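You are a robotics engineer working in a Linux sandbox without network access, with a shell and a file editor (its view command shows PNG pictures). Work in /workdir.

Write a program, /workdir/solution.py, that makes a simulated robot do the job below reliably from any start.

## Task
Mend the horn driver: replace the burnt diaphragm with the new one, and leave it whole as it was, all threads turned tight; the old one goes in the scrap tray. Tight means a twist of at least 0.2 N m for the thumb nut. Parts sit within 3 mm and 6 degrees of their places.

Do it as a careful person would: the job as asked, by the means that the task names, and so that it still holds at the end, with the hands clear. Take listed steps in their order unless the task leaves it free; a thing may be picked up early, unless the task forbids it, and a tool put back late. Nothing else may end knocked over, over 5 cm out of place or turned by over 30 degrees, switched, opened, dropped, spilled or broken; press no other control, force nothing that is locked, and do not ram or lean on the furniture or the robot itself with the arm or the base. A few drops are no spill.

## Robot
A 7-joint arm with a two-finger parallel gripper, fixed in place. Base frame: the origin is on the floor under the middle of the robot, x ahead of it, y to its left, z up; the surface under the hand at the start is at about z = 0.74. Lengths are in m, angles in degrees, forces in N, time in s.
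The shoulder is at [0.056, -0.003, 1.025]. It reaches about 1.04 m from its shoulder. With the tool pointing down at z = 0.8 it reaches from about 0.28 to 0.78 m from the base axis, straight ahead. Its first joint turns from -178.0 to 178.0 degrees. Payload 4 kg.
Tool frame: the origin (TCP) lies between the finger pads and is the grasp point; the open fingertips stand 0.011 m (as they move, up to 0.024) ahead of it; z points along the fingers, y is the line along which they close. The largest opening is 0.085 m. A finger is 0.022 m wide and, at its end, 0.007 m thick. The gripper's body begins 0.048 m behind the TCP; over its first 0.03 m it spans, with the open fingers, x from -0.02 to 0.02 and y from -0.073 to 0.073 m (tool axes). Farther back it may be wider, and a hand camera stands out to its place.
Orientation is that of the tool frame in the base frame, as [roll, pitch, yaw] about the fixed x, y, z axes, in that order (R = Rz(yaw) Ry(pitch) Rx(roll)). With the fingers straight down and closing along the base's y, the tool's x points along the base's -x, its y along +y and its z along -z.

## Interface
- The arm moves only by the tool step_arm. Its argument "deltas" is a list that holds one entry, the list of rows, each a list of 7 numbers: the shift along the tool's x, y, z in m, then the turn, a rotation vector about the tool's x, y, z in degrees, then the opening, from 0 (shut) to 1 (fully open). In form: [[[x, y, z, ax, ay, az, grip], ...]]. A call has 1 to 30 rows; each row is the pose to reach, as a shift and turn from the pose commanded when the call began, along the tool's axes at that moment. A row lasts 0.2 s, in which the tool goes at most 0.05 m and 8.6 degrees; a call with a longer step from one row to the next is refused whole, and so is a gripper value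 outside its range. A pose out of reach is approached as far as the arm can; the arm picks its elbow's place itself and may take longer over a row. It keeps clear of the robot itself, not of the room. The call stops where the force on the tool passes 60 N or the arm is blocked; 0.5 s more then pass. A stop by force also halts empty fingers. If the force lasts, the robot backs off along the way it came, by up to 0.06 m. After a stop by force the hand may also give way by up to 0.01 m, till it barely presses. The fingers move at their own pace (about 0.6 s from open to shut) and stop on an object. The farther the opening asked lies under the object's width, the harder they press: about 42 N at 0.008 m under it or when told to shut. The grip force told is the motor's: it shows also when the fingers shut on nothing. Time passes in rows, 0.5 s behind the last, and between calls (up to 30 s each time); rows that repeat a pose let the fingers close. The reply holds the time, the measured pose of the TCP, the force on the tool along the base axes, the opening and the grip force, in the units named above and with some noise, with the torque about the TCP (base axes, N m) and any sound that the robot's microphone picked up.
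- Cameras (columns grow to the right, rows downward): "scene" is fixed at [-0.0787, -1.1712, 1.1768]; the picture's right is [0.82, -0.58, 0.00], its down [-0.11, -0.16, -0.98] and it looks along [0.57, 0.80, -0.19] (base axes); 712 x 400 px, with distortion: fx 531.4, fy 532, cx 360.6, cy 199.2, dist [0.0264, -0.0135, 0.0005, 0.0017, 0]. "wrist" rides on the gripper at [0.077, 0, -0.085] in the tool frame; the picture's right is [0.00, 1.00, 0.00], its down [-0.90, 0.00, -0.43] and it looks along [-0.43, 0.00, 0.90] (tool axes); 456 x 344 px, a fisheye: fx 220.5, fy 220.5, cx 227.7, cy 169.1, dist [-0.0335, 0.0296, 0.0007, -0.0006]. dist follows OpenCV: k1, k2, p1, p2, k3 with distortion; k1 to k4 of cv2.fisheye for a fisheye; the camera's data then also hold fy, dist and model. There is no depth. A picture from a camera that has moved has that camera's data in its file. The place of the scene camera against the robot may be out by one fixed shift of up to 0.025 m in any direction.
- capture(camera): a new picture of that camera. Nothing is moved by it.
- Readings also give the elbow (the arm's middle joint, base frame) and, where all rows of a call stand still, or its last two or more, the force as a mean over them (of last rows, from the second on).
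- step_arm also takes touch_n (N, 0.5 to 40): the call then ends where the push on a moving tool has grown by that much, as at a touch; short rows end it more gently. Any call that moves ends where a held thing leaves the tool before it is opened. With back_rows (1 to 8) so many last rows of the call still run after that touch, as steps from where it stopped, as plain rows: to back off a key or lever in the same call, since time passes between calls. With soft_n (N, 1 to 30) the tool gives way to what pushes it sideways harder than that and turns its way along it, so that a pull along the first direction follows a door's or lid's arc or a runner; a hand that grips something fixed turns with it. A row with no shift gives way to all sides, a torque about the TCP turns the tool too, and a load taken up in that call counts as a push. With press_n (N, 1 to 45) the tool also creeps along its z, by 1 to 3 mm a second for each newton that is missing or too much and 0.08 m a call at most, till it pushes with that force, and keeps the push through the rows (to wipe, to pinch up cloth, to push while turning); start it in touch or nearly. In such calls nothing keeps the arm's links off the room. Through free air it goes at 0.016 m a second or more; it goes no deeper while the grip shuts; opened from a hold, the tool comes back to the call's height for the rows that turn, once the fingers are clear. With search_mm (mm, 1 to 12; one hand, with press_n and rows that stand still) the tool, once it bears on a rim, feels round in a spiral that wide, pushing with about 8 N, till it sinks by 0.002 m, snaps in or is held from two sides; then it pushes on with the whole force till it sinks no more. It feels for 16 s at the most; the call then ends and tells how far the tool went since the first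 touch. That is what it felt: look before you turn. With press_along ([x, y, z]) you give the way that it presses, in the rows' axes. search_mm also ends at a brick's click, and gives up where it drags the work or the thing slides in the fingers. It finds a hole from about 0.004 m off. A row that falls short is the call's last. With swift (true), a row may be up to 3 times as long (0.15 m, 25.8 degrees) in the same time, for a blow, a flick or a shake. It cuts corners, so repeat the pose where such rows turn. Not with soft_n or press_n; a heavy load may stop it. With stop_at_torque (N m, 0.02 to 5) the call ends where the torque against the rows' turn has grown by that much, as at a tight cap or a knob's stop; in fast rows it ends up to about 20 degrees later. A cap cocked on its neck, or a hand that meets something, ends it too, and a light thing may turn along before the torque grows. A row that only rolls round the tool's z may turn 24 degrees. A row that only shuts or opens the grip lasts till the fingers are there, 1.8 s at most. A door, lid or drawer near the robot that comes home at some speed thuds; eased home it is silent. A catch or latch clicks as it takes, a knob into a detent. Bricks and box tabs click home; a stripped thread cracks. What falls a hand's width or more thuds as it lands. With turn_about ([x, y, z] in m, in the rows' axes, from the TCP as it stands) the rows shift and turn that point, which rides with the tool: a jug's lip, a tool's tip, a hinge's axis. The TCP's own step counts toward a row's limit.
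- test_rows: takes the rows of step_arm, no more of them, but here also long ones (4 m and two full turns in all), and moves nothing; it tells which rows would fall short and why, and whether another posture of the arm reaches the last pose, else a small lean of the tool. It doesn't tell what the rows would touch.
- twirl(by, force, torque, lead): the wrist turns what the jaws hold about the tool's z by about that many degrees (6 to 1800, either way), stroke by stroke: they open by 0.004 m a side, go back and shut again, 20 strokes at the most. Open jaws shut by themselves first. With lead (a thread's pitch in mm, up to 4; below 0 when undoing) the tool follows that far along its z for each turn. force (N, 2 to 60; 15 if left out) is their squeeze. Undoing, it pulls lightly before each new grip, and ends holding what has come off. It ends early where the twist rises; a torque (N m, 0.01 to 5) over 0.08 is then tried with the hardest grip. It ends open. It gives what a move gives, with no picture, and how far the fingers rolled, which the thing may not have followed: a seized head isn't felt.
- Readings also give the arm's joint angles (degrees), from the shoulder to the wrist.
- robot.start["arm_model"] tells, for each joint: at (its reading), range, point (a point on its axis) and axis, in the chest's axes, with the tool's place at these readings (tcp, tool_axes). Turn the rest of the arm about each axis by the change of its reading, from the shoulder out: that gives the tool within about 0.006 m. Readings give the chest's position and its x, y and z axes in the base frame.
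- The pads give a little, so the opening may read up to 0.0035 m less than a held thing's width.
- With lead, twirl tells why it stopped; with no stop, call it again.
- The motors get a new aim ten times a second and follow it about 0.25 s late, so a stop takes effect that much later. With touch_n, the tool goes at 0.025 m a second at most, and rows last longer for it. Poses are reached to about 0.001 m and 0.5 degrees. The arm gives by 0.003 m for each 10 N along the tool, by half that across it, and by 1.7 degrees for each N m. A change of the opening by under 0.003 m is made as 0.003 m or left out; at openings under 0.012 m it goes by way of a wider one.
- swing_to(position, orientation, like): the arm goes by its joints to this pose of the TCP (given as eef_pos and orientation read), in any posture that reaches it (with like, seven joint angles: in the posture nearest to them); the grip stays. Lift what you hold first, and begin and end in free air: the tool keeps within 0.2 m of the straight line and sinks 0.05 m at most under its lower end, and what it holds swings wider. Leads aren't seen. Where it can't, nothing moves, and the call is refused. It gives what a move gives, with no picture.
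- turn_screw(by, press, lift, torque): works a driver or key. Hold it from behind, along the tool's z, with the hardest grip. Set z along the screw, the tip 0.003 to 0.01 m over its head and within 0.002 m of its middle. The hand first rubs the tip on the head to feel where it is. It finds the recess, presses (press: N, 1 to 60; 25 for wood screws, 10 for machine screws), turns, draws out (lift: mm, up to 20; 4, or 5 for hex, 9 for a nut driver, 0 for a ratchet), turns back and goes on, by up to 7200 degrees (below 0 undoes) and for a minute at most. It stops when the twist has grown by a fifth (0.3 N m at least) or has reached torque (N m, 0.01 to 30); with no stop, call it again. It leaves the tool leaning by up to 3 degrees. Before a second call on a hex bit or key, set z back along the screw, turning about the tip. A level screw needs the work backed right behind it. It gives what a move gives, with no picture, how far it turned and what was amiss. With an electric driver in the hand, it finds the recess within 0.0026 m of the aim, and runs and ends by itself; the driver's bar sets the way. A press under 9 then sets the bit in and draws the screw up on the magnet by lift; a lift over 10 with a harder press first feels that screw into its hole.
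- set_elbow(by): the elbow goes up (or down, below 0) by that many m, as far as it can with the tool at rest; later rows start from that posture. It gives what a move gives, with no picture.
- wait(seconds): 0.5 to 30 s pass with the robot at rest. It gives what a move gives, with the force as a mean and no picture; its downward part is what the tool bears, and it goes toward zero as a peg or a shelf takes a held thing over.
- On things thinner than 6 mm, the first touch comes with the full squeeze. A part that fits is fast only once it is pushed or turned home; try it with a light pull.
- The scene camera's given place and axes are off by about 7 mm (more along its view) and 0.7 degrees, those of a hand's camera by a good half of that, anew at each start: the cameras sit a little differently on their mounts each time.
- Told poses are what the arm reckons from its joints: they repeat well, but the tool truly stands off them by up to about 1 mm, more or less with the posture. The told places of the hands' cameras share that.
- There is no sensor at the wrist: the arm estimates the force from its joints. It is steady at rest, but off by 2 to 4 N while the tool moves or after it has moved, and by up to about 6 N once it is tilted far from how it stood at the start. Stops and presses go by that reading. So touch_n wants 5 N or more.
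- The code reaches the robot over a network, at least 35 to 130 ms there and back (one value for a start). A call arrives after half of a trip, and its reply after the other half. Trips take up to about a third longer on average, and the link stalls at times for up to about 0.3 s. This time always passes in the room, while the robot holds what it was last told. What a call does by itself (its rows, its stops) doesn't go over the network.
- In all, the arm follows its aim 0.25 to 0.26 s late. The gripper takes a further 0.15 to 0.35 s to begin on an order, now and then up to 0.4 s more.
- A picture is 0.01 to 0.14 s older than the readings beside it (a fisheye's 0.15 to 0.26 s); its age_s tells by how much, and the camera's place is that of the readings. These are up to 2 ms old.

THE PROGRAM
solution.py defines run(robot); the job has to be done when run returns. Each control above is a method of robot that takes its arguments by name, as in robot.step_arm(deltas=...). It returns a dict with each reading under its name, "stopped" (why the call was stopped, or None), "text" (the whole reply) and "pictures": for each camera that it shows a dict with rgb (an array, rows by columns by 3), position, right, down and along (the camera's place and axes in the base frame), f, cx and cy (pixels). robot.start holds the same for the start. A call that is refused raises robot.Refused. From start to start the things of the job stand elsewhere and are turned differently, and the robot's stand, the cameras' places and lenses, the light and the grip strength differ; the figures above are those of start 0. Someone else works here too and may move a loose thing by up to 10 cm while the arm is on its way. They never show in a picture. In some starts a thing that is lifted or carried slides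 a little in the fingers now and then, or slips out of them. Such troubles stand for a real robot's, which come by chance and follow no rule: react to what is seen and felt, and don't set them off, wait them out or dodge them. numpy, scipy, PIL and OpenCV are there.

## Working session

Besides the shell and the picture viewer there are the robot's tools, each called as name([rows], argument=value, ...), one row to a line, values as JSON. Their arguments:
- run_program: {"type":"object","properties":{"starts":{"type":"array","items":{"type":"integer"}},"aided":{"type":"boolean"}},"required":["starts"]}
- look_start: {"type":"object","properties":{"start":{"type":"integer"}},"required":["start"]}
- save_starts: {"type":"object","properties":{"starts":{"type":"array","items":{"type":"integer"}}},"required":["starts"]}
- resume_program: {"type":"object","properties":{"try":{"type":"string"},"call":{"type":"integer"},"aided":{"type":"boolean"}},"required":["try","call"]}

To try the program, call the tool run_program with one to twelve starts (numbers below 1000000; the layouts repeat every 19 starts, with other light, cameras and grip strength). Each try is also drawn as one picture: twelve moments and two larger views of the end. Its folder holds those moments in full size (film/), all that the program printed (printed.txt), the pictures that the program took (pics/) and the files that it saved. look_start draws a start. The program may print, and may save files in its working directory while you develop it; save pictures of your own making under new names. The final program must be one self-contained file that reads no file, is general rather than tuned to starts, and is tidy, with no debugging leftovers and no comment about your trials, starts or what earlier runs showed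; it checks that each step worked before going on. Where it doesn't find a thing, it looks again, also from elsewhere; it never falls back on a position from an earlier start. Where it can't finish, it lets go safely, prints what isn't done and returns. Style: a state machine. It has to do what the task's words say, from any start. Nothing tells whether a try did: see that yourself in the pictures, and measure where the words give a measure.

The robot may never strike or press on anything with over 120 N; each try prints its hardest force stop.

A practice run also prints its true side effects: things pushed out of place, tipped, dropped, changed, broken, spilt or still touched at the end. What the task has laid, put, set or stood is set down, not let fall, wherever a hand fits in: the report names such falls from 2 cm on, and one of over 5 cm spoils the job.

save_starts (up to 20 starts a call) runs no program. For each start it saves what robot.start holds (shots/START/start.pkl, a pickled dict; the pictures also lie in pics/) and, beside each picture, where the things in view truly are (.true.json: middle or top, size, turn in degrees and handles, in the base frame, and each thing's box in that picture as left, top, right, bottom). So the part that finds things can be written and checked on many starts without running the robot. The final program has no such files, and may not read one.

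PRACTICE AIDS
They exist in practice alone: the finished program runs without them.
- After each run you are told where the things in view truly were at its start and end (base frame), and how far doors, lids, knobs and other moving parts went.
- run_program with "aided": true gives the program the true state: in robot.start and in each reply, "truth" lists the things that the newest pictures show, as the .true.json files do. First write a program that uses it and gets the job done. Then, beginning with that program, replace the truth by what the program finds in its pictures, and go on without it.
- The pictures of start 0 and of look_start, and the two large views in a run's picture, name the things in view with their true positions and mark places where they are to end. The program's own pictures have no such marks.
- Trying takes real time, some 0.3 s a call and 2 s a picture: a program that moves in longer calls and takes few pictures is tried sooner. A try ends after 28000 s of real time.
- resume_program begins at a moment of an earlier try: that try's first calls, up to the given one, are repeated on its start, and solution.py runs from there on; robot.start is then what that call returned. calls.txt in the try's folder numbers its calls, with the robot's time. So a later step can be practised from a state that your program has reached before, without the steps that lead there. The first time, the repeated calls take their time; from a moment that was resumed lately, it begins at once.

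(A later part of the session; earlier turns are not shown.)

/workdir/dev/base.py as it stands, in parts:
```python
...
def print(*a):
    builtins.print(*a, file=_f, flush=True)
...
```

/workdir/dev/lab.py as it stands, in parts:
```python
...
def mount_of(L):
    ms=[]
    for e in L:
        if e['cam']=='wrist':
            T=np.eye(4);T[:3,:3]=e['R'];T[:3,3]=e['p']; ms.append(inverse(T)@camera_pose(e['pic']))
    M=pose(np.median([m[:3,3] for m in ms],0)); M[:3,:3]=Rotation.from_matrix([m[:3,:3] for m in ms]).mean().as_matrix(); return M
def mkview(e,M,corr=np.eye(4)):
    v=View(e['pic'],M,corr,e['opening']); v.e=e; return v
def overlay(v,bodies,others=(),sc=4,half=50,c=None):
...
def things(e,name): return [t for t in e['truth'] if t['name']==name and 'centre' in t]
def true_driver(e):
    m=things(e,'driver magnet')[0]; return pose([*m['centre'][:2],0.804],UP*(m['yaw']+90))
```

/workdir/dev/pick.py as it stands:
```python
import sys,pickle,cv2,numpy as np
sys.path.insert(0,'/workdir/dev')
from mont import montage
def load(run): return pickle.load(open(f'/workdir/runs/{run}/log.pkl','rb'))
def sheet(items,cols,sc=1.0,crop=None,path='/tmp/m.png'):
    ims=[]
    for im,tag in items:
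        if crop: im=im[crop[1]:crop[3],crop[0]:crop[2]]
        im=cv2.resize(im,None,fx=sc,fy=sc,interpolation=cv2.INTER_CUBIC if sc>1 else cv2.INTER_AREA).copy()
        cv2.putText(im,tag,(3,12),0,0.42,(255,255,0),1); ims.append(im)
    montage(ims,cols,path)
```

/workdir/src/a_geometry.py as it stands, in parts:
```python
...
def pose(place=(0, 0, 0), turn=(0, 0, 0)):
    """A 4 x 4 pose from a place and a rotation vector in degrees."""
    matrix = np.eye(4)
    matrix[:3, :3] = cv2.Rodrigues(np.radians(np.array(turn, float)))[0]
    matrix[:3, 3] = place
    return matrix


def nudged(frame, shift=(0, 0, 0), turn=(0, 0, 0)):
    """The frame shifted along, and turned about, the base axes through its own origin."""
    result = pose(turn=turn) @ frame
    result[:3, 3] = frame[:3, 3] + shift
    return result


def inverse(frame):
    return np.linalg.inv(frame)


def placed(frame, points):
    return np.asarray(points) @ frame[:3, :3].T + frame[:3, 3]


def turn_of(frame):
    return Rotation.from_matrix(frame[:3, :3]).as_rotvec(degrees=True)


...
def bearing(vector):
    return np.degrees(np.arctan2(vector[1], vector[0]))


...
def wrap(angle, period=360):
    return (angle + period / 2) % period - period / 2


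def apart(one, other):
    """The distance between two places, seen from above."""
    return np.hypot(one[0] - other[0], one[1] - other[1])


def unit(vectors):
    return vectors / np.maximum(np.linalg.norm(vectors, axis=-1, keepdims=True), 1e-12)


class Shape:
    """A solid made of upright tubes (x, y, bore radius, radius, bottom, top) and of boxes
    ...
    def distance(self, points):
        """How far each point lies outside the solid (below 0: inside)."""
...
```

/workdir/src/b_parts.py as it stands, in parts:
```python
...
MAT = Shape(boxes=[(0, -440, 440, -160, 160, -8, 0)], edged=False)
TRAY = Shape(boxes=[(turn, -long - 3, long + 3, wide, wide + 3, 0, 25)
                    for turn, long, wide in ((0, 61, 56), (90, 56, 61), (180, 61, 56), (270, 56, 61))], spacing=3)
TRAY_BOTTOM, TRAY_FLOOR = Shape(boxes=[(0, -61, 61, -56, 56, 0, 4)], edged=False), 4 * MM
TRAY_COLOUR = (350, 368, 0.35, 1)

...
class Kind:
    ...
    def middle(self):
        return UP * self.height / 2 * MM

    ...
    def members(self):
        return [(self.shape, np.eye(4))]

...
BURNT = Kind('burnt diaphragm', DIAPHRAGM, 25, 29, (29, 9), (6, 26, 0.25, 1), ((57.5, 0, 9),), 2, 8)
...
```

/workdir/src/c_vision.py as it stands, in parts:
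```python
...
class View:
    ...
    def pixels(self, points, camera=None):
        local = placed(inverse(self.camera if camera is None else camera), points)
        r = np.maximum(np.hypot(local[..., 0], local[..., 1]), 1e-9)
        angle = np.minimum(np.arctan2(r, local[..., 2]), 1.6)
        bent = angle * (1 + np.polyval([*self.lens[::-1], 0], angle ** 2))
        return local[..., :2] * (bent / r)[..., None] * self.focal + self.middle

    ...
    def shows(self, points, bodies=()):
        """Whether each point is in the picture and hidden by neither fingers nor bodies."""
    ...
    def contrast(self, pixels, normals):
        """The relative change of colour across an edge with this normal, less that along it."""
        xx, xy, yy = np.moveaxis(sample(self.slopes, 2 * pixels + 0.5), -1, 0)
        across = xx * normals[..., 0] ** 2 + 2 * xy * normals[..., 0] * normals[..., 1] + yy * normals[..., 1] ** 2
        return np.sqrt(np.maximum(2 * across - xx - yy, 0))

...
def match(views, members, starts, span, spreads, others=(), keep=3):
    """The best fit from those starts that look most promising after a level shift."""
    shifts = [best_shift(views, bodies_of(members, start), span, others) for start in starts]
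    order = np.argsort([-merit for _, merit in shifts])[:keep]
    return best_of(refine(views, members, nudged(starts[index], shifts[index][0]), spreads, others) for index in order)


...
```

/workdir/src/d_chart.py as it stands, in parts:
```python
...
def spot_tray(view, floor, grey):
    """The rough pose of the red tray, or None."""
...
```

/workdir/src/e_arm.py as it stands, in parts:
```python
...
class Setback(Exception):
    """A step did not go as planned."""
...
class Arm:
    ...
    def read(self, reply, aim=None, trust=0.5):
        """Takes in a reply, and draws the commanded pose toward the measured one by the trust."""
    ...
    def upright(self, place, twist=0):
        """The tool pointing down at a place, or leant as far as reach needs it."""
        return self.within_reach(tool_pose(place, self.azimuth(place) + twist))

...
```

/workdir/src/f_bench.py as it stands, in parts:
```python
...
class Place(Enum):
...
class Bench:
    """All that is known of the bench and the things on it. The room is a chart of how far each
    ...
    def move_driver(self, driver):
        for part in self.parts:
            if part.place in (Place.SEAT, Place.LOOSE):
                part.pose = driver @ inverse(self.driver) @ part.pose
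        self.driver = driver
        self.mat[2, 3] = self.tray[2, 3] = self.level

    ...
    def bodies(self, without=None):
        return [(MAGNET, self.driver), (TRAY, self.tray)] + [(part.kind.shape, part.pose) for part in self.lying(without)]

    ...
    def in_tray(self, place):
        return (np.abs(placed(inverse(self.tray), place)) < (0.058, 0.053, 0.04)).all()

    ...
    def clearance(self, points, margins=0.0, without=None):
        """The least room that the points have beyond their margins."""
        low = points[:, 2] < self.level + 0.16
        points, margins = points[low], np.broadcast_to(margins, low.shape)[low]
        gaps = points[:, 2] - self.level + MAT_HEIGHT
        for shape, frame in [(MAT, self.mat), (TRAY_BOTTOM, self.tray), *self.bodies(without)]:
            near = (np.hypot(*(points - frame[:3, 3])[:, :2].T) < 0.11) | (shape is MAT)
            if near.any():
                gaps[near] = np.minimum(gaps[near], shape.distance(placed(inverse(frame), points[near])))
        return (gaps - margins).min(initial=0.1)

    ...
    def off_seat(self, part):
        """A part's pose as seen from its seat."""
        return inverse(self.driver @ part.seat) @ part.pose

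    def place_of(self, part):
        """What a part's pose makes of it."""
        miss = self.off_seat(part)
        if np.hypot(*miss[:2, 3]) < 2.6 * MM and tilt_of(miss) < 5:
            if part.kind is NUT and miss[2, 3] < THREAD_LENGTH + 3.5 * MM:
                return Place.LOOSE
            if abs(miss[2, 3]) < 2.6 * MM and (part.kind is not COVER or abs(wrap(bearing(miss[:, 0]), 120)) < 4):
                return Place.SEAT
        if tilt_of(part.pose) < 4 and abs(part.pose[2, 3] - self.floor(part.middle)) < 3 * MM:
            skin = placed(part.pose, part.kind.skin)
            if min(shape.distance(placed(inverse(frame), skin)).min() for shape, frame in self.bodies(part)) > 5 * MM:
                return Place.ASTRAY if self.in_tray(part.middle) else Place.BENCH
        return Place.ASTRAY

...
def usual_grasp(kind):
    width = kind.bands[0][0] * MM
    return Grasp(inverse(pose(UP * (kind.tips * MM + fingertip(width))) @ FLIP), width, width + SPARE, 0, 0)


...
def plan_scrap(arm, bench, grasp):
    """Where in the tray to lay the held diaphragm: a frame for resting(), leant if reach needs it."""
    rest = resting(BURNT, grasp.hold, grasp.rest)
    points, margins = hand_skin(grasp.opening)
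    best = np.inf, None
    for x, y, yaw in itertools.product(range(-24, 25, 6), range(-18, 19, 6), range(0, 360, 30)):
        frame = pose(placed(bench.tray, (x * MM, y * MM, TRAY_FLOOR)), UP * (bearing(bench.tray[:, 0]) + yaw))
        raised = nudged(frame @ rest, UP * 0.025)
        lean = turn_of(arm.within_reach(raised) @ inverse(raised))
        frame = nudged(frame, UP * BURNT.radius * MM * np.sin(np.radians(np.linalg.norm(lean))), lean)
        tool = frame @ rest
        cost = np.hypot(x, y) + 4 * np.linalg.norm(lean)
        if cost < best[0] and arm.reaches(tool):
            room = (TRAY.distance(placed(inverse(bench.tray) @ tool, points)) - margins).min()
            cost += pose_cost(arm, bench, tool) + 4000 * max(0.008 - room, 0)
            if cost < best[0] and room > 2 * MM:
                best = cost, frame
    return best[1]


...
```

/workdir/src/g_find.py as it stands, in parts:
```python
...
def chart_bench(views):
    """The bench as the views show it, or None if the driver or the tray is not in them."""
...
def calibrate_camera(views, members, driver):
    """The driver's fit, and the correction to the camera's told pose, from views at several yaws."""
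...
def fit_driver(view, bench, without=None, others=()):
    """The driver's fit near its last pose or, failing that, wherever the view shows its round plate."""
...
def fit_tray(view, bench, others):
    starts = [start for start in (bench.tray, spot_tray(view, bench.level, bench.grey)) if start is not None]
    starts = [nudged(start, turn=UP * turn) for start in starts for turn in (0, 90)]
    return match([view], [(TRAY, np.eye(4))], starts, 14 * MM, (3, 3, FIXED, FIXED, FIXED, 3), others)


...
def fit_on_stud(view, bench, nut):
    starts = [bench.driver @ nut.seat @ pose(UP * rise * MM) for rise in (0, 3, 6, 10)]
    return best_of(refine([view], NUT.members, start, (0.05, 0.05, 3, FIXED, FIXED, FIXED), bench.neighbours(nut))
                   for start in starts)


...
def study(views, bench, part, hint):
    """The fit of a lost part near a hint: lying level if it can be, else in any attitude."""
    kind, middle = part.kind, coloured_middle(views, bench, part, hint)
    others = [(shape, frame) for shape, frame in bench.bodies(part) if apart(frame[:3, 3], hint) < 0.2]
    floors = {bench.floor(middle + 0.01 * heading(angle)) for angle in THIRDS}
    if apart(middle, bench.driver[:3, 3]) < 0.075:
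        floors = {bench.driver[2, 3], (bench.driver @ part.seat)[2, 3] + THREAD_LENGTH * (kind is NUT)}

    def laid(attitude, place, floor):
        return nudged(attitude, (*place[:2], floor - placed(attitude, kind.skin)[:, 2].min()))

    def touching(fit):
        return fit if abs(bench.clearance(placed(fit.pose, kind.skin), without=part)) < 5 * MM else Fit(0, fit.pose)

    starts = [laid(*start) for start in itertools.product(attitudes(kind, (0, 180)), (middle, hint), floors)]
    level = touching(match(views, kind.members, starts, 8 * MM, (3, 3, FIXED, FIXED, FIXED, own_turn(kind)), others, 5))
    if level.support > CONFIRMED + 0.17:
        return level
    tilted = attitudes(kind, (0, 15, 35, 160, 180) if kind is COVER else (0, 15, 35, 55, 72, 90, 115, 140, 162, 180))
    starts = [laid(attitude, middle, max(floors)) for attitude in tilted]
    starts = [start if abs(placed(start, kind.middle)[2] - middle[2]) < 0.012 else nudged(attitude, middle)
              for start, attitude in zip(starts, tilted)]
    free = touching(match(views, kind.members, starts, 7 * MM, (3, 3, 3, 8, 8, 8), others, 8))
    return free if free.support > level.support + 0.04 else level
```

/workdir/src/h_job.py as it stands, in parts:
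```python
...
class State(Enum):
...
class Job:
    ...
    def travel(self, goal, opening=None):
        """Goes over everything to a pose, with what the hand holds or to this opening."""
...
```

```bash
    LOCATE = auto()
    TAKE = auto()
    SET_DOWN = auto()
    SCRAP = auto()
    FIT = auto()
    SCREW = auto()
    INSPECT = auto()
    GIVE_UP = auto()
    WITHDRAW = auto()
    DONE = auto()


class Job:
    """The state machine. Each state is the method of its name, and returns the next state. The
    steps that are left are pairs of a part and the place that it has to get to."""

    def __init__(self, robot):
        self.robot, self.arm = robot, Arm(robot)
        self.bench = self.part = self.grasp = self.target = None
        self.surveys, self.steps = [], []
        self.patience, self.trouble = PATIENCE, ''

    def run(self):
        state = State.SURVEY
        while state is not State.DONE:
            try:
                state = getattr(self, state.name.lower())()
            except (Setback, self.robot.Refused) as setback:
                state = self.recover(state, setback)

    def recover(self, state, setback):
        self.trouble = str(setback)
        if state is State.WITHDRAW:
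            return State.DONE
        if state in (State.SURVEY, State.CALIBRATE):
            self.patience -= PATIENCE // 6
            return State.SURVEY if self.patience > 0 else State.GIVE_UP
        return State.CHOOSE

    # ---- states

    def survey(self):
        """Finds the driver, the tray and the free room, from two lookouts and from one more each time."""
        self.rise()
        for _ in range(1 if self.surveys else 2):
            self.arm.swing(LOOKOUTS[len(self.surveys) % len(LOOKOUTS)])
            self.surveys.append(self.arm.look())
        self.bench = chart_bench(self.surveys[-len(LOOKOUTS):])
        if self.bench is None:
            raise Setback('the driver or the scrap tray is not to be found')
        return State.CALIBRATE

    def calibrate(self):
        """Learns how the camera sits from views all round the driver, and its height from a touch."""
        arm, bench = self.arm, self.bench
        views = []
        for height, twist in ((0.16, 0), (0.125, 120), (0.125, 40), (0.125, -40), (0.125, -120)):
            self.travel(arm.upright(bench.driver[:3, 3] + UP * height, twist))
            views.append(arm.look())
        self.learn_camera(views)
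        arm.set_grip(0)
        touch = arm.upright(bench.driver[:3, 3] + UP * (CAP_HEIGHT + fingertip(0)), -120)
        self.travel(nudged(touch, UP * 0.02))
        high = self.touch_down(touch, 0.015)
        arm.move(nudged(arm.aim, UP * 0.02))
        bench.move_driver(nudged(bench.driver, UP * high))
        self.learn_camera(views)
        cover, felt, ring, gasket, burnt, new = bench.stack.values()
        self.steps = ([(part, Place.BENCH) for part in (*bench.nuts, cover, felt, ring, gasket)] + [(burnt, Place.TRAY)]
                      + [(part, Place.SEAT) for part in (new, gasket, ring, felt, cover, *bench.nuts)])
        self.patience = PATIENCE
        return State.CHOOSE

    def choose(self):
        """Strikes off the steps that are done, and picks what the next one needs."""
        while self.steps and self.steps[0][0].place is self.steps[0][1]:
            del self.steps[0]
            self.patience, self.arm.shunned = PATIENCE, []
        self.patience -= 1
        if self.patience < 0:
            return State.GIVE_UP
        if not self.steps:
            return State.INSPECT
        part, goal = self.steps[0]
        self.part = next((other for other in self.bench.parts if other.place is Place.LOST), part)
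        if self.part.place is Place.LOST:
            return State.SEARCH
        if part.place is Place.HAND:
            return {Place.SEAT: State.FIT, Place.TRAY: State.SCRAP, Place.BENCH: State.SET_DOWN}[goal]
        if part.kind is NUT and part.place in (Place.SEAT, Place.LOOSE):
            return State.SCREW if goal is Place.SEAT else State.UNSCREW
        return State.LOCATE

    def search(self):
        """Looks for a part from over its last place and from the lookouts, and studies each hint closely."""
        arm, bench, part = self.arm, self.bench, self.part
        self.rise()
        arm.set_grip(FULL_OPENING)
        above = np.array([*part.middle[:2], bench.level + 0.22])
        studied = []
        for lookout in (arm.upright(above), arm.upright(above, 100), *LOOKOUTS):
            self.travel(lookout)
            fresh = [hint for hint in hints(arm.look(), bench, part) if all(apart(hint, old) > 0.03 for old in studied)]
            for hint in fresh[:2]:
                studied.append(hint)
                fit = study(self.look_round(hint), bench, part, hint)
                if fit.support > CONFIRMED:
                    part.pose = fit.pose
                    part.place = bench.place_of(part)
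                    return State.CHOOSE
        self.patience -= PATIENCE // 2
        raise Setback(f'the {part.kind.name} is not to be found')

    def unscrew(self):
        """Turns a nut off its stud, and tries with a light pull whether it is free."""
        arm, nut = self.arm, self.part
        rise = self.reach_nut(-YAW_RANGE)
        strokes = STROKES if rise < THREAD_LENGTH - 1.5 * MM else 2
        nut.place = Place.LOOSE
        for stroke in range(strokes):
            if stroke:
                arm.stroke(NUT_OPEN, -YAW_RANGE)
            arm.stroke(NUT_SHUT, YAW_RANGE, PITCH)
        self.grasp.hold = inverse(arm.tool) @ self.bench.driver @ nut.seat @ pose(UP * THREAD_LENGTH)
        if arm.feel(nudged(arm.aim, UP * 6 * MM), force=6) or not arm.gripping:
            arm.set_grip(self.grasp.opening)
            raise Setback('a thumb nut does not come off')
        self.lift()
        return State.CHOOSE

    def locate(self):
        """Chooses a grasp, and looks from just over it till the part is seen where it was thought to be."""
        arm, bench, part = self.arm, self.bench, self.part
        before = part.middle
        self.grasp, self.target = self.choose_grasp()
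        self.travel(arm.within_reach(backed(self.target, HOVER)), self.grasp.opening)
        self.confirm(arm.look())
        if np.linalg.norm(part.middle - before) > 3 * MM:
            return State.CHOOSE
        self.target = part.pose @ inverse(self.grasp.hold)
        return State.TAKE

    def take(self):
        """Lowers the open fingers round the part, shuts them if it is still there, and lifts it."""
        arm, part, grasp = self.arm, self.part, self.grasp
        arm.move(arm.within_reach(backed(self.target, 0.035)))
        if arm.feel(self.target, 3 * MM, 7) or not arm.is_at(self.target):
            self.back_off(f'the fingers do not get round the {part.kind.name}')
        view = arm.look()
        fit = fit_lying(view, self.bench, part)
        if fit.support < CONFIRMED - 0.1 or apart(fit.pose[:3, 3], part.pose[:3, 3]) > 2.5 * MM:
            self.back_off(f'the {part.kind.name} has moved')
        arm.set_grip(grasp.width - SQUEEZE)
        if not arm.gripping or not (part.kind.soft or abs(arm.opening - grasp.width) < 4 * MM):
            arm.set_grip(grasp.opening)
            self.back_off(f'the fingers do not hold the {part.kind.name}')
        grasp.hold = inverse(arm.tool) @ fit.pose
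        grasp.hold[1, 3] -= placed(grasp.hold, part.kind.middle)[1]
        self.lift()
        return State.CHOOSE

    def set_down(self):
        """Sets the held part down on a free place, upright or at least nearer to that."""
        self.lay(plan_set_down(self.arm, self.bench, self.part, self.grasp))
        return State.CHOOSE

    def scrap(self):
        """Looks where the tray stands now, and lays the burnt diaphragm in it."""
        arm, bench, part = self.arm, self.bench, self.part
        frame = plan_scrap(arm, bench, self.grasp)
        if frame is not None:
            self.target = frame @ resting(BURNT, self.grasp.hold, self.grasp.rest)
            self.travel(arm.within_reach(nudged(self.target, UP * 0.09)))
            fit = fit_tray(arm.look(), bench, [(BURNT.shape, arm.tool @ self.grasp.hold)])
            if fit.support < CONFIRMED:
                self.find_tray()
                raise Setback('the scrap tray is not where it was')
            bench.tray = fit.pose
            frame = plan_scrap(arm, bench, self.grasp)
        if frame is None:
            return State.SET_DOWN
        self.lay(frame)
        if part.place is not Place.LOST and bench.in_tray(part.middle):
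            part.place = Place.TRAY
        return State.CHOOSE

    def fit(self):
        """Lines the held part up over its seat by sight, and lowers it in by touch."""
        arm, bench, part, grasp = self.arm, self.bench, self.part, self.grasp
        spin = plan_fit(arm, bench, part, grasp)
        if spin is None:
            return State.SET_DOWN
        rest = THREAD_LENGTH if part.kind is NUT else 0
        over = part.kind.lead_in * MM + 5 * MM

        def seated(rise):
            return bench.driver @ part.seat @ pose(UP * (rest + rise), UP * spin) @ inverse(grasp.hold)

        self.travel(seated(over))
        for _ in range(3):
            view = arm.look()
            if not self.track_held(view) or not grasp.straight:
                return State.SET_DOWN
            self.track_driver(view)
            error = apart(seated(over)[:3, 3], arm.tool[:3, 3])
            arm.move(seated(over))
            if error < 1.5 * MM:
                break
        self.target = seated(0)
        high = self.touch_down(self.target)
        if high > 2.5 * MM:
            arm.feel_for_hole()
            high = arm.tool[2, 3] - self.target[2, 3]
        if abs(high) > 2.5 * MM:
            arm.move(seated(over), step=0.005)
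            arm.shunned.append(self.target)
            raise Setback(f'the {part.kind.name} does not go into its seat')
        self.release(bench.driver @ part.seat @ pose(UP * rest, UP * spin))
        return State.CHOOSE

    def screw(self):
        """Turns a nut down its stud till the twist is there, and looks whether it is home."""
        arm, nut = self.arm, self.part
        if self.reach_nut(YAW_RANGE) > THREAD_LENGTH - 2 * MM:
            arm.set_grip(NUT_SHUT)
            arm.send([[0, 0, MM, 0, 0, 0]], trust=0)
            for stroke in range(1, STROKES + 1):
                arm.stroke(NUT_SHUT, -YAW_RANGE, PITCH)
                arm.stroke(NUT_OPEN, YAW_RANGE if stroke < STROKES else 0)
        else:
            arm.stroke(NUT_OPEN, 0)
        tight = any(arm.twirl_tight(TIGHT) for _ in range(2))
        arm.set_grip(self.grasp.opening)
        arm.move(arm.within_reach(backed(arm.aim, 0.03)))
        self.confirm(arm.look())
        if not tight or nut.place is not Place.LOOSE:
            raise Setback('a thumb nut does not get tight')
        if self.bench.off_seat(nut)[2, 3] > 2.5 * MM:
            self.steps.insert(0, (nut, Place.BENCH))
            raise Setback('a thumb nut binds before it is home')
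        nut.place = Place.SEAT
        return State.CHOOSE

    def inspect(self):
        """Takes a last look at the whole driver."""
        self.travel(self.arm.upright(self.bench.driver[:3, 3] + UP * 0.14), FULL_OPENING)
        self.track_driver(self.arm.look())
        print('The driver is mended.')
        return State.WITHDRAW

    def give_up(self):
        """Sets down what the hand holds, and tells what is left to do."""
        if self.holding:
            try:
                self.set_down()
            except (Setback, self.robot.Refused):
                if self.holding:
                    self.arm.feel(nudged(self.arm.aim, -UP * 0.25), 3 * MM, 7)
                    self.arm.set_grip(self.grasp.opening)
        print(f'The driver is not mended: {self.trouble or "a step does not get done"}.')
        for part, goal in self.steps:
            print(f'Not done: the {part.kind.name} {goal.value}.')
        return State.WITHDRAW

    def withdraw(self):
        self.rise()
        return State.DONE

    # ---- moves

    @property
    def holding(self):
        return self.part is not None and self.part.place is Place.HAND

    def rise(self):
        """Takes the hand straight up, clear of everything."""
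        lack = TABLE_HEIGHT + 0.22 - self.arm.aim[2, 3]
        if lack > 0:
            self.arm.move(*(self.arm.within_reach(nudged(self.arm.aim, UP * lack * share)) for share in (0.3, 0.6, 1)))

    def travel(self, goal, opening=None):
        """Goes over everything to a pose, with what the hand holds or to this opening."""
        arm = self.arm
        load = placed(self.grasp.hold, self.part.kind.skin) if self.holding else np.empty((0, 3))
        arm.grip = opening or arm.grip
        arm.move(*route(arm, self.bench, goal, load))
        self.check_hold()
        if not arm.is_at(goal):
            if 'left the tool' not in arm.stopped:
                arm.shunned.append(goal)
            raise Setback('the arm does not get to where it has to')

    def back_off(self, reason):
        self.arm.shunned.append(self.target)
        self.arm.move(self.arm.within_reach(backed(self.arm.aim, 0.04)))
        raise Setback(reason)

    def touch_down(self, target, beyond=5 * MM):
        """Lowers the tool till it meets something, and tells how far over the target that was."""
        for _ in range(2):
            self.arm.feel(nudged(target, -UP * beyond))
            self.check_hold()
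            high = self.arm.tool[2, 3] - target[2, 3]
            if high < 2.5 * MM:
                break
        return high

    def lift(self):
        """Lifts the gripped part clear of what guides it, and looks how it sits in the fingers."""
        arm, part = self.arm, self.part
        part.place = Place.HAND
        if arm.feel(arm.within_reach(nudged(arm.aim, UP * part.kind.lead_in * MM)), 3 * MM, 12):
            arm.feel(nudged(arm.aim, -UP * 0.02), force=12)
            self.let_go()
            raise Setback(f'the {part.kind.name} is caught')
        self.check_hold()
        self.track_held(arm.look())

    def lay(self, frame):
        """Lowers the held part on to the floor of this frame, and lets it go."""
        part, grasp = self.part, self.grasp
        self.target = frame @ resting(part.kind, grasp.hold, grasp.rest)
        self.travel(self.arm.within_reach(nudged(self.target, UP * 0.035)))
        self.track_held(self.arm.look())
        self.target = frame @ resting(part.kind, grasp.hold, grasp.rest)
        self.arm.move(nudged(self.target, UP * 0.022))
        if self.touch_down(self.target, 0.012) > 0.012:
            self.back_off(f'the {part.kind.name} meets something on its way down')
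        middle = placed(self.arm.tool @ grasp.hold, part.kind.middle)
        if grasp.rest == 0:
            self.release(pose((*middle[:2], self.bench.floor(middle)), UP * bearing((self.arm.tool @ grasp.hold)[:, 0])))
        else:
            self.let_go()

    def let_go(self):
        """Opens the fingers and draws them back. Where the part comes to rest is not known yet."""
        self.part.pose, self.part.place = self.arm.tool @ self.grasp.hold, Place.LOST
        self.arm.set_grip(self.grasp.opening)
        self.arm.move(*(self.arm.within_reach(backed(self.arm.aim, back)) for back in (0.02, HOVER)), step=0.02)

    def release(self, expected):
        self.let_go()
        self.part.pose = expected
        self.confirm(self.arm.look())

    def reach_nut(self, twist):
        """Sets the open fingers round a nut on its stud, and tells how far over its seat it is."""
        arm, bench, nut = self.arm, self.bench, self.part
        self.grasp = usual_grasp(NUT)

        def over(height):
            place = placed(bench.driver @ nut.seat, UP * (bench.off_seat(nut)[2, 3] + self.grasp.hold[2, 3] + height))
            return tool_pose(place, arm.azimuth(place) + twist)

        self.travel(arm.within_reach(over(0.025)), self.grasp.opening)
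        self.confirm(arm.look())
        if nut.place not in (Place.SEAT, Place.LOOSE):
            raise Setback('a thumb nut is not on its stud')
        self.target = over(0)
        arm.move(arm.within_reach(over(0.02)))
        if arm.feel(self.target, 3 * MM, 7) or not arm.is_at(self.target):
            self.back_off('the fingers do not get round a thumb nut')
        return bench.off_seat(nut)[2, 3]

    def choose_grasp(self):
        arm, bench, part = self.arm, self.bench, self.part

        def suits(grasp):
            return self.steps[0][1] is not Place.SEAT or plan_fit(arm, bench, part, grasp) is not None

        plan = (plan_grasp(arm, bench, part, [usual_grasp(part.kind)], suits)
                or plan_grasp(arm, bench, part, other_grasps(part.kind), suits))
        if plan is None:
            if part.kind is BURNT and bench.in_tray(part.middle):
                part.place = Place.TRAY
            self.patience -= PATIENCE // 4
            raise Setback(f'there is no room to take the {part.kind.name}')
        return plan

    # ---- looks

    def look_round(self, hint):
        """Three close views of a place."""
        height = 0.17 if apart(hint, self.bench.driver[:3, 3]) < 0.14 else 0.11
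        twists = np.array([-100, 0, 100]) * (1 if self.arm.twist(self.arm.aim) < 0 else -1)
        views = []
        for twist in twists:
            self.travel(self.arm.upright(hint + UP * (self.bench.level + height), twist))
            views.append(self.arm.look())
        return views

    def learn_camera(self, views):
        fit, correction = calibrate_camera(views, self.bench.members(), self.bench.driver)
        if fit.support < CONFIRMED + 0.1:
            raise Setback('the driver does not look as expected')
        self.arm.correction = correction
        self.bench.move_driver(fit.pose)

    def find_tray(self):
        for lookout in LOOKOUTS:
            self.travel(lookout)
            tray = spot_tray(self.arm.look(), self.bench.level, self.bench.grey)
            if tray is not None:
                self.bench.tray = tray
                break
        self.arm.shunned.append(self.target)

    def track_driver(self, view):
        held = [(self.part.kind.shape, view.tool @ self.grasp.hold)] if self.holding else []
        loose = [(part.kind.shape, part.pose) for part in self.bench.parts
                 if part.place in (Place.LOOSE, Place.ASTRAY) or (part is self.part and part.place is Place.LOST)]
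        fit = fit_driver(view, self.bench, others=held + loose)
        if fit.support < CONFIRMED:
            self.arm.shunned.append(view.tool)
            raise Setback('the driver does not look as expected')
        self.bench.move_driver(fit.pose)

    def track_held(self, view):
        """Learns how the part sits in the fingers, and tells whether the view showed that."""
        self.part.pose = view.tool @ self.grasp.hold
        fit = fit_held(view, self.bench, self.part, self.grasp, self.arm.opening)
        if fit.support > CONFIRMED:
            self.grasp.hold = inverse(view.tool) @ fit.pose
        return fit.support > CONFIRMED

    def check_hold(self):
        if self.holding and not self.arm.gripping:
            self.part.pose, self.part.place = self.arm.tool @ self.grasp.hold, Place.LOST
            raise Setback(f'the {self.part.kind.name} has slipped out')

    def confirm(self, view):
        """Fits the part near its last pose, and takes it as lost if it is not there."""
        bench, part = self.bench, self.part
        at_seat = np.hypot(*bench.off_seat(part)[:2, 3]) < 4 * MM
        if at_seat:
            self.track_driver(view)
        fit = (fit_on_stud if at_seat and part.kind is NUT else fit_lying)(view, bench, part)
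        if fit.support < CONFIRMED:
            part.place = Place.LOST
            raise Setback(f'the {part.kind.name} is not where it was')
        part.pose = fit.pose
        part.place = bench.place_of(part)


def run(robot):
    Job(robot).run()
E
python -c "
import sys; sys.path.insert(0,'dev')
from lab import *
print('ok', STROKES, fingertip(0))"
```

```text
ok 7 0.02410317820346621
```

```bash
cd /workdir; cat > dev/edit.py <<'E'
def sub(path, old, new):
    path='/workdir/src/'+path
    s=open(path).read(); assert s.count(old)==1,(path,old[:60],s.count(old)); open(path,'w').write(s.replace(old,new))
E
python - <<'E'
import sys; sys.path.insert(0,'dev')
from edit import sub
sub('g_find.py','''    starts = [laid(attitude, middle, max(floors)) for attitude in tilted]
    starts = [start if abs(placed(start, kind.middle)[2] - middle[2]) < 0.012 else nudged(attitude, middle)
              for start, attitude in zip(starts, tilted)]
''','''    starts = [next((start for start in (laid(attitude, middle, floor) for floor in floors)
                    if abs(placed(start, kind.middle)[2] - middle[2]) < 0.012), nudged(attitude, middle))
              for attitude in tilted]
''')
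sub('h_job.py','''        if part.place is Place.HAND:
            return {Place.SEAT: State.FIT, Place.TRAY: State.SCRAP, Place.BENCH: State.SET_DOWN}[goal]
''','''        if part.place is Place.HAND:
            if goal is Place.BENCH or self.grasp.rest != 0:
                return State.SET_DOWN
            return State.FIT if goal is Place.SEAT else State.SCRAP
''')
sub('h_job.py','''            self.steps.insert(0, (nut, Place.BENCH))
            raise Setback('a thumb nut binds before it is home')
''','''            self.trouble = 'a thumb nut binds before it is home'
            return State.UNSCREW
''')
sub('h_job.py','''        if state is State.WITHDRAW:
            return State.DONE
''','''        if state in (State.GIVE_UP, State.WITHDRAW):
            return State.DONE
''')
sub('h_job.py','''        self.travel(self.arm.upright(self.bench.driver[:3, 3] + UP * 0.14), FULL_OPENING)
''','''        twist = wrap(70 * len(self.arm.shunned), 300)
        self.travel(self.arm.upright(self.bench.driver[:3, 3] + UP * 0.14, twist), FULL_OPENING)
''')
E
cat > dev/u1.py <<'E'
from lab import *
import collections
KN={k.name:k for k in SEAT_HEIGHTS}; R=collections.defaultdict(list); CAL={}
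for s in eval(sys.argv[1]):
    L=load(f'013_start{s}'); M=mount_of(L); t0=time.time()
    b=chart_bench([mkview(L[0],M)]); t1=time.time(); D0=true_driver(L[1])
    V=[mkview(e,M) for e in L[1:6]]
    fit,C=calibrate_camera(V,b.members(),b.driver); t2=time.time()
    print(s,'survey err',(b.driver[:2,3]-D0[:2,3])*1e3,'cal %.2f'%fit.support,(fit.pose[:2,3]-D0[:2,3])*1e3,round(wrap(bearing(fit.pose[:,0])-bearing(D0[:,0]),120),1),C[:3,3]*1e3,turn_of(C),'t %.1f %.1f'%(t1-t0,t2-t1))
    b.move_driver(fit.pose); CAL[s]=(C,fit.pose,b.mat,b.tray,b.room,b.grey); D1=fit.pose
    for i,e in enumerate(L):
        if e['cam']!='wrist' or i<5: continue
        v=mkview(e,M,C); w=e['tag'].split(' ',1)
        # state from truth
        for p in b.parts:
            seat=D1@p.seat; ts=[t for t in things(e,p.kind.name) if apart(t['centre'],seat[:3,3])<(.02 if p.kind is COVER else .005) and abs(t['foot_top_z'][0]-seat[2,3])<.0025]
            if ts: p.place=Place.SEAT; p.pose=seat
            elif things(e,p.kind.name) and (p.kind is not NUT or w[0] in('free','left','carried')): p.place=Place.LOST
        if apart(e['p'],D1[:3,3])<.07 and w[0] in('over','left','carried','tight','bare','end'):
            oth=[]
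            if w[0]=='carried': k=KN[w[1]]; oth=[(k.shape,v.tool@usual_grasp(k).hold)]
            b.driver=D1; f=fit_driver(v,b,others=oth); R['driver',e['tag']].append([f.support,*(v.tool[:3,:3].T@(f.pose[:3,3]-D1[:3,3]))[:2]*1e3,wrap(bearing(f.pose[:,0])-bearing(D1[:,0]))])
            if e['tag'] in('over nut','tight nut'):
                b.move_driver(f.pose); n=min(b.nuts,key=lambda n:apart(n.pose[:3,3],e['p'])); g=fit_on_stud(v,b,n); n.pose=g.pose; R['stud',e['tag']].append([g.support,*b.off_seat(n)[:3,3]*1e3]); b.move_driver(D1)
        if e['tag'] in('carried burnt diaphragm','left burnt diaphragm'):
            tt=[t for x in L[:i+1] for t in x['truth'] if t['name']=='scrap tray' and 'top' in t][-1]
            f=fit_tray(v,b,[(BURNT.shape,v.tool@usual_grasp(BURNT).hold)] if w[0]=='carried' else []); R['tray',e['tag']].append([f.support,*(f.pose[:2,3]-tt['top'][:2])*1e3,wrap(bearing(f.pose[:,0])-tt['yaw'],180)])
            if s in(20,23) : R['_im',''].append((overlay(v,[(TRAY,f.pose)],(),1,170),e['tag']))
sheet(R.pop(('_im',''),[(np.zeros((9,9,3),np.uint8),'')]),4)
for k in sorted(R):
    a=np.array(R[k]); print(f'{k[0]:7s}{k[1]:24s} n{len(a):3d} sup %.2f %.2f'%(a[:,0].min(),a[:,0].mean()),'mean',a[:,1:].mean(0).round(1),'sd',a[:,1:].std(0).round(1),'max',abs(a[:,1:]).max(0).round(1))
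old=pickle.load(open('/tmp/cal2.pkl','rb')) if os.path.exists('/tmp/cal2.pkl') else {}
pickle.dump({**old,**CAL},open('/tmp/cal2.pkl','wb'))
E
cd dev; time python u1.py "(19,20,23,24,25,27,29,33,35,36,37)"
```

```text
19 survey err [-1.  1.] cal 0.65 [0.18 0.11] 0.4 [ 0.26 -2.22 -0.82] [-0.2   0.08 -0.28] t 5.0 2.5
20 survey err [-3. -3.] cal 0.69 [-0.46 -0.02] 0.2 [-2.04 -2.39  5.06] [ 0.16 -0.04  0.05] t 4.7 2.4
23 survey err [4. 4.] cal 0.63 [ 0.69 -0.75] 0.5 [-1.51 -0.14  4.02] [-0.26  0.48  0.17] t 4.3 2.4
24 survey err [0. 3.] cal 0.65 [0.18 0.7 ] 0.5 [ 2.79  0.73 -4.73] [ 0.11  0.22 -0.23] t 4.3 2.4
25 survey err [1. 4.] cal 0.62 [0.35 0.35] -1.2 [ 3.2   1.09 -4.18] [-0.07 -0.12  0.35] t 4.1 2.3
27 survey err [ 2. -1.] cal 0.68 [-0.43  0.39] -0.3 [ 0.01 -1.24 -7.18] [-0.26  0.16 -0.22] t 3.6 2.3
29 survey err [5. 6.] cal 0.63 [-0.17  0.02] -0.9 [0.01 2.41 0.77] [0.1  0.28 0.53] t 3.7 2.3
33 survey err [-1.  5.] cal 0.65 [-0.18  0.2 ] 1.4 [-0.68 -0.88 -4.42] [-0.18  0.92 -0.85] t 4.1 2.3
35 survey err [1. 6.] cal 0.65 [0.31 0.81] -0.7 [ 4.97 -0.81 -2.76] [-0.38  0.08  0.35] t 4.6 2.4
36 survey err [4. 6.] cal 0.62 [-0.24  0.07] -0.4 [ 4.49  0.24 -6.58] [-0.25 -0.06  0.13] t 4.3 2.5
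37 survey err [0. 1.] cal 0.67 [0.08 0.62] 0.9 [-0.75 -2.27  0.42] [-0.33  0.6  -0.9 ] t 4.5 2.4
driver bare                     n  8 sup 0.68 0.72 mean [-0.1  0.3  0. ] sd [0.4 0.4 0.2] max [0.7 0.9 0.4]
driver carried back cover       n  8 sup 0.55 0.58 mean [-0.   0.5  0. ] sd [0.4 0.5 0.3] max [0.6 1.2 0.7]
driver carried clamp ring       n  8 sup 0.55 0.58 mean [-0.1  0.3  0.2] sd [0.6 0.5 0.3] max [1.3 1.2 0.5]
driver carried cork gasket      n  8 sup 0.54 0.58 mean [0.1 0.3 0. ] sd [0.4 0.5 0.4] max [0.6 1.2 0.7]
driver carried felt damper      n  8 sup 0.55 0.63 mean [-0.   0.1 -0. ] sd [0.5 0.8 0.4] max [1.1 1.6 0.8]
driver carried new diaphragm    n  8 sup 0.52 0.56 mean [-0.3  0.4  0. ] sd [0.8 0.8 0.5] max [1.5 2.1 1. ]
driver carried thumb nut        n 24 sup 0.50 0.60 mean [-0.4 -0.2  0.2] sd [0.7 0.9 0.3] max [2.  2.9 0.7]
driver end                      n  8 sup 0.62 0.66 mean [0.1 0.2 0. ] sd [0.7 0.7 0.3] max [1.1 1.6 0.5]
driver left back cover          n  8 sup 0.53 0.60 mean [-0.   0.2  0.2] sd [0.5 0.4 0.2] max [1.  0.7 0.5]
driver left clamp ring          n  8 sup 0.62 0.67 mean [-0.   0.   0.2] sd [0.4 0.8 0.3] max [0.8 1.6 0.7]
driver left cork gasket         n  8 sup 0.60 0.65 mean [0.1 0.2 0.1] sd [0.3 0.4 0.1] max [0.6 0.9 0.3]
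driver left felt damper         n  8 sup 0.59 0.65 mean [-0.2  0.2  0.1] sd [0.5 0.6 0.2] max [1.  1.3 0.3]
driver left new diaphragm       n  8 sup 0.54 0.64 mean [0.  0.1 0.1] sd [0.4 0.6 0.2] max [0.8 1.  0.4]
driver over back cover          n  8 sup 0.62 0.65 mean [-0.2  0.4  0.1] sd [0.3 0.6 0.2] max [0.7 1.6 0.4]
driver over burnt diaphragm     n  8 sup 0.65 0.71 mean [0.1 0.2 0.1] sd [0.4 0.7 0.3] max [1.  1.8 0.6]
driver over clamp ring          n  8 sup 0.64 0.70 mean [0.  0.3 0.1] sd [0.4 0.6 0.3] max [0.7 1.2 0.4]
driver over cork gasket         n  8 sup 0.64 0.69 mean [-0.1  0.3  0.1] sd [0.6 0.7 0.3] max [0.9 1.1 0.4]
driver over felt damper         n  8 sup 0.63 0.68 mean [0.1 0.1 0. ] sd [0.6 0.6 0.3] max [1.3 1.3 0.4]
driver over nut                 n 27 sup 0.56 0.63 mean [-0.1 -0.3  0. ] sd [0.7 0.6 0.2] max [2.  2.2 0.3]
driver tight nut                n 24 sup 0.54 0.60 mean [ 0.1  0.  -0. ] sd [0.6 0.8 0.3] max [1.6 1.9 0.5]
stud   over nut                 n 27 sup 0.49 0.64 mean [-0. -0.  0.] sd [0.  0.  0.6] max [0.  0.  1.5]
stud   tight nut                n 24 sup 0.54 0.62 mean [0. 0. 0.] sd [0.  0.  0.4] max [0.  0.  0.9]
tray   carried burnt diaphragm  n  8 sup 0.40 0.44 mean [  1.   -1.7 -11.4] sd [ 0.8  2.4 29.6] max [ 2.2  7.7 89.7]
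tray   left burnt diaphragm     n  8 sup 0.45 0.51 mean [-0.1 -0.8 11. ] sd [ 2.2  2.5 29.5] max [ 5.4  6.3 89.1]
real	3m14.124s
user	3m25.576s
sys	0m4.835s
```

View /tmp/m.png

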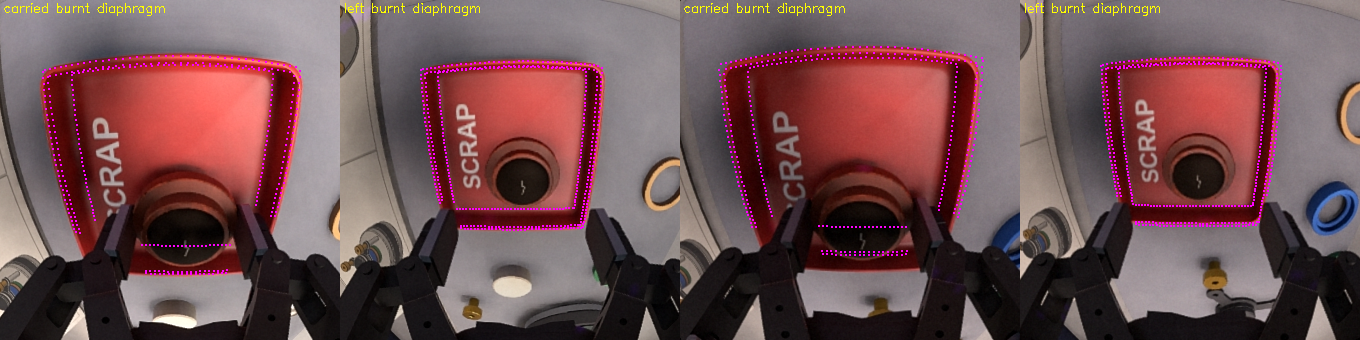

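```bash
cd /workdir/dev; cat > u2.py <<'E'
from lab import *
CAL=pickle.load(open('/tmp/cal2.pkl','rb'))
r=np.arange(-8,12,.25); z=np.arange(-3,30,.25); acc=np.zeros((len(z),len(r))); n=0
for s in (20,23,24,25,27,29,35,36):
    L=load(f'013_start{s}'); M=mount_of(L); C=CAL[s][0]
    print(s,[things(e,'driver magnet')[0]['centre'][:2]+[things(e,'driver magnet')[0]['yaw']] for e in (L[1],L[17],L[-2])])
    for i,e in enumerate(L):
        if e['cam']!='wrist': continue
        tt=[t for t in e['truth'] if t['name']=='scrap tray' and 'top' in t]
        if not tt: continue
        T=pose([*tt[0]['top'][:2],.748],UP*tt[0]['yaw']); v=mkview(e,M,C)
        if apart(v.eye,T[:3,3])>.2: continue
        for turn,wide in((0,56),(90,61),(180,56),(270,61)):
            F=T@pose(turn=UP*turn); x=np.linspace(-45,45,20)
            P=np.stack(np.broadcast_arrays(x[None,None,:],wide+r[None,:,None],z[:,None,None]),-1)*MM
            if not v.shows(placed(F,P[60,30])).all(): continue
            u=v.pixels(placed(F,P)); t=unit(v.pixels(placed(F,P+[1e-4,0,0]))-u); c=v.contrast(u,t[...,::-1]*(1,-1)); acc+=(c/(c+.12)).mean(-1); n+=1
from scipy.ndimage import maximum_filter
A=acc/n; pk=np.argwhere((A==maximum_filter(A,7))&(A>A.min()+.25*(A.max()-A.min()))); print(n,[(float(r[j]),float(z[i]),round(float(A[i,j]),2)) for i,j in sorted(pk.tolist(),key=lambda p:-A[p[0],p[1]])[:9]])
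im=cv2.applyColorMap((255*(A-A.min())/(A.max()-A.min()))[::-1].astype(np.uint8),cv2.COLORMAP_TURBO); cv2.imwrite('/tmp/m.png',cv2.resize(im,None,fx=3,fy=3))
E
python u2.py
```

```text
20 [[0.575, -0.025, -105.0], [0.575, -0.025, -105.0], [0.575, -0.024, -105.0]]
23 [[0.666, 0.19, -145.0], [0.666, 0.19, -145.0], [0.666, 0.19, -145.0]]
24 [[0.646, 0.035, -61.0], [0.646, 0.034, -61.0], [0.645, 0.035, -61.0]]
25 [[0.635, 0.072, -105.0], [0.635, 0.072, -105.0], [0.636, 0.072, -105.0]]
27 [[0.5, 0.239, -49.0], [0.5, 0.239, -49.0], [0.499, 0.239, -49.0]]
29 [[0.581, 0.256, -135.0], [0.581, 0.256, -135.0], [0.581, 0.256, -135.0]]
35 [[0.643, 0.09, -68.0], [0.643, 0.09, -68.0], [0.643, 0.09, -68.0]]
36 [[0.59, 0.052, -92.0], [0.59, 0.052, -92.0], [0.591, 0.052, -92.0]]
143 [(2.5, 23.75, 0.53), (2.0, 2.0, 0.43), (2.5, 4.25, 0.42), (-3.0, 9.0, 0.39), (3.5, 11.5, 0.37)]
```

View /tmp/m.png

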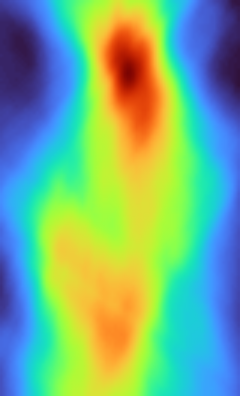

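```bash
cd /workdir; python - <<'E'
import sys; sys.path.insert(0,'dev')
from edit import sub
sub('b_parts.py','''TRAY = Shape(boxes=[(turn, -long - 3, long + 3, wide, wide + 3, 0, 25)
                    for turn, long, wide in ((0, 61, 56), (90, 56, 61), (180, 61, 56), (270, 56, 61))], spacing=3)
TRAY_BOTTOM, TRAY_FLOOR = Shape(boxes=[(0, -61, 61, -56, 56, 0, 4)], edged=False), 4 * MM
''','''TRAY = Shape(boxes=[box for turn, long, wide in ((0, 61, 56), (90, 56, 61), (180, 61, 56), (270, 56, 61))
                    for box in ((turn, -long, long, 0, wide, 0, 4), (turn, -long, long, wide, wide + 4, 0, 24))], spacing=3)
TRAY_FLOOR = 4 * MM
''')
sub('f_bench.py',"[(MAT, self.mat), (TRAY_BOTTOM, self.tray), *self.bodies(without)]","[(MAT, self.mat), *self.bodies(without)]")
sub('f_bench.py',"                return Place.ASTRAY if self.in_tray(part.middle) else Place.BENCH\n","                return Place.BENCH\n")
sub('f_bench.py',"room = (TRAY.distance(placed(inverse(bench.tray) @ tool, points)) - margins).min()","room = (TRAY.distance(placed(inverse(bench.tray) @ nudged(tool, UP * 0.008), points)) - margins).min()")
E
cd dev; cat > u3.py <<'E'
from lab import *
CAL=pickle.load(open('/tmp/cal2.pkl','rb')); ims=[]
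for s in (20,23,24,25,27,29,35,36):
    L=load(f'013_start{s}'); M=mount_of(L); C,D,mat,tray,room,grey=CAL[s]; b=Bench(D,mat,tray,room,grey)
    for i,e in enumerate(L):
        if e['tag'] in('carried burnt diaphragm','left burnt diaphragm'):
            v=mkview(e,M,C); tt=[t for x in L[:i+1] for t in x['truth'] if t['name']=='scrap tray' and 'top' in t][-1]
            oth=[(BURNT.shape,v.tool@usual_grasp(BURNT).hold)] if e['tag'][0]=='c' else []
            f=fit_tray(v,b,oth); sp=spot_tray(v,.748,grey); bad=match([v],[(TRAY,np.eye(4))],[nudged(tray,[.04,.03,0])],14*MM,(3,3,FIXED,FIXED,FIXED,3),oth)
            err=lambda T:None if T is None else np.r_[(T[:2,3]-tt['top'][:2])*1e3,wrap(bearing(T[:,0])-tt['yaw'],180)].round(1)
            print(s,e['tag'][:5],'%.2f'%f.support,err(f.pose),'bad %.2f'%bad.support,'spot',err(sp),'survey',err(tray))
            if s in(20,23): ims.append((overlay(v,[(TRAY,f.pose)],oth,1,170),e['tag']))
sheet(ims,4)
E
python u3.py
```

```text
20 carri 0.43 [ 1.9 -0.2 -0.5] bad 0.16 spot [0. 3. 0.] survey [-1. -6.  0.]
20 left  0.47 [-1.2  2.5 -0.6] bad 0.26 spot [ 0.  1. -1.] survey [ 1. -6. -1.]
23 carri 0.38 [  1.9 -10.6 -89.9] bad 0.21 spot [2. 5. 0.] survey [ 8. -1.  0.]
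23 left  0.43 [ 0.2 -3.   0.9] bad 0.25 spot [0. 0. 0.] survey [ 9. -1.  0.]
24 carri 0.41 [2.1 1.5 0.7] bad 0.16 spot [1. 4. 0.] survey [4. 8. 0.]
24 left  0.50 [3.1 0.6 0.7] bad 0.15 spot [1.1 2.  1.5] survey [6. 7. 0.]
25 carri 0.45 [-1.8  0.6 -0.5] bad 0.22 spot [-1.  3.  0.] survey [1. 8. 0.]
25 left  0.49 [-0.6 -1.2 -1.1] bad 0.21 spot [ 0.  2. -1.] survey [ 3.  8. -1.]
27 carri 0.39 [ -6.3  -4.7 -89.5] bad 0.16 spot [  1.8 -18.7 -89.1] survey [1.2 5.2 0.6]
27 left  0.52 [-1.4 -0.5  0.7] bad 0.19 spot [-1.   2.7  0.8] survey [1.2 5.2 0.6]
29 carri 0.38 [ 2.1  1.3 -0.4] bad 0.22 spot [ 2.  2. -1.] survey [3.8 3.9 0.3]
29 left  0.42 [-0.1 -2.6 -0.3] bad 0.19 spot [ 1.  0. -1.] survey [5.8 3.9 0.3]
35 carri 0.49 [ 0.7 -0.3 -0.3] bad 0.22 spot [0. 3. 0.] survey [2. 9. 0.]
35 left  0.47 [-1.3 -1.5 -0.8] bad 0.17 spot [-1.  2. -1.] survey [ 4.  9. -1.]
36 carri 0.39 [-6.9 -6.6 89.5] bad 0.16 spot [-1.  1.  0.] survey [-1. 13.  0.]
36 left  0.49 [ 1.5  2.3 -0.2] bad 0.12 spot [0. 1. 0.] survey [ 0. 13.  0.]
```

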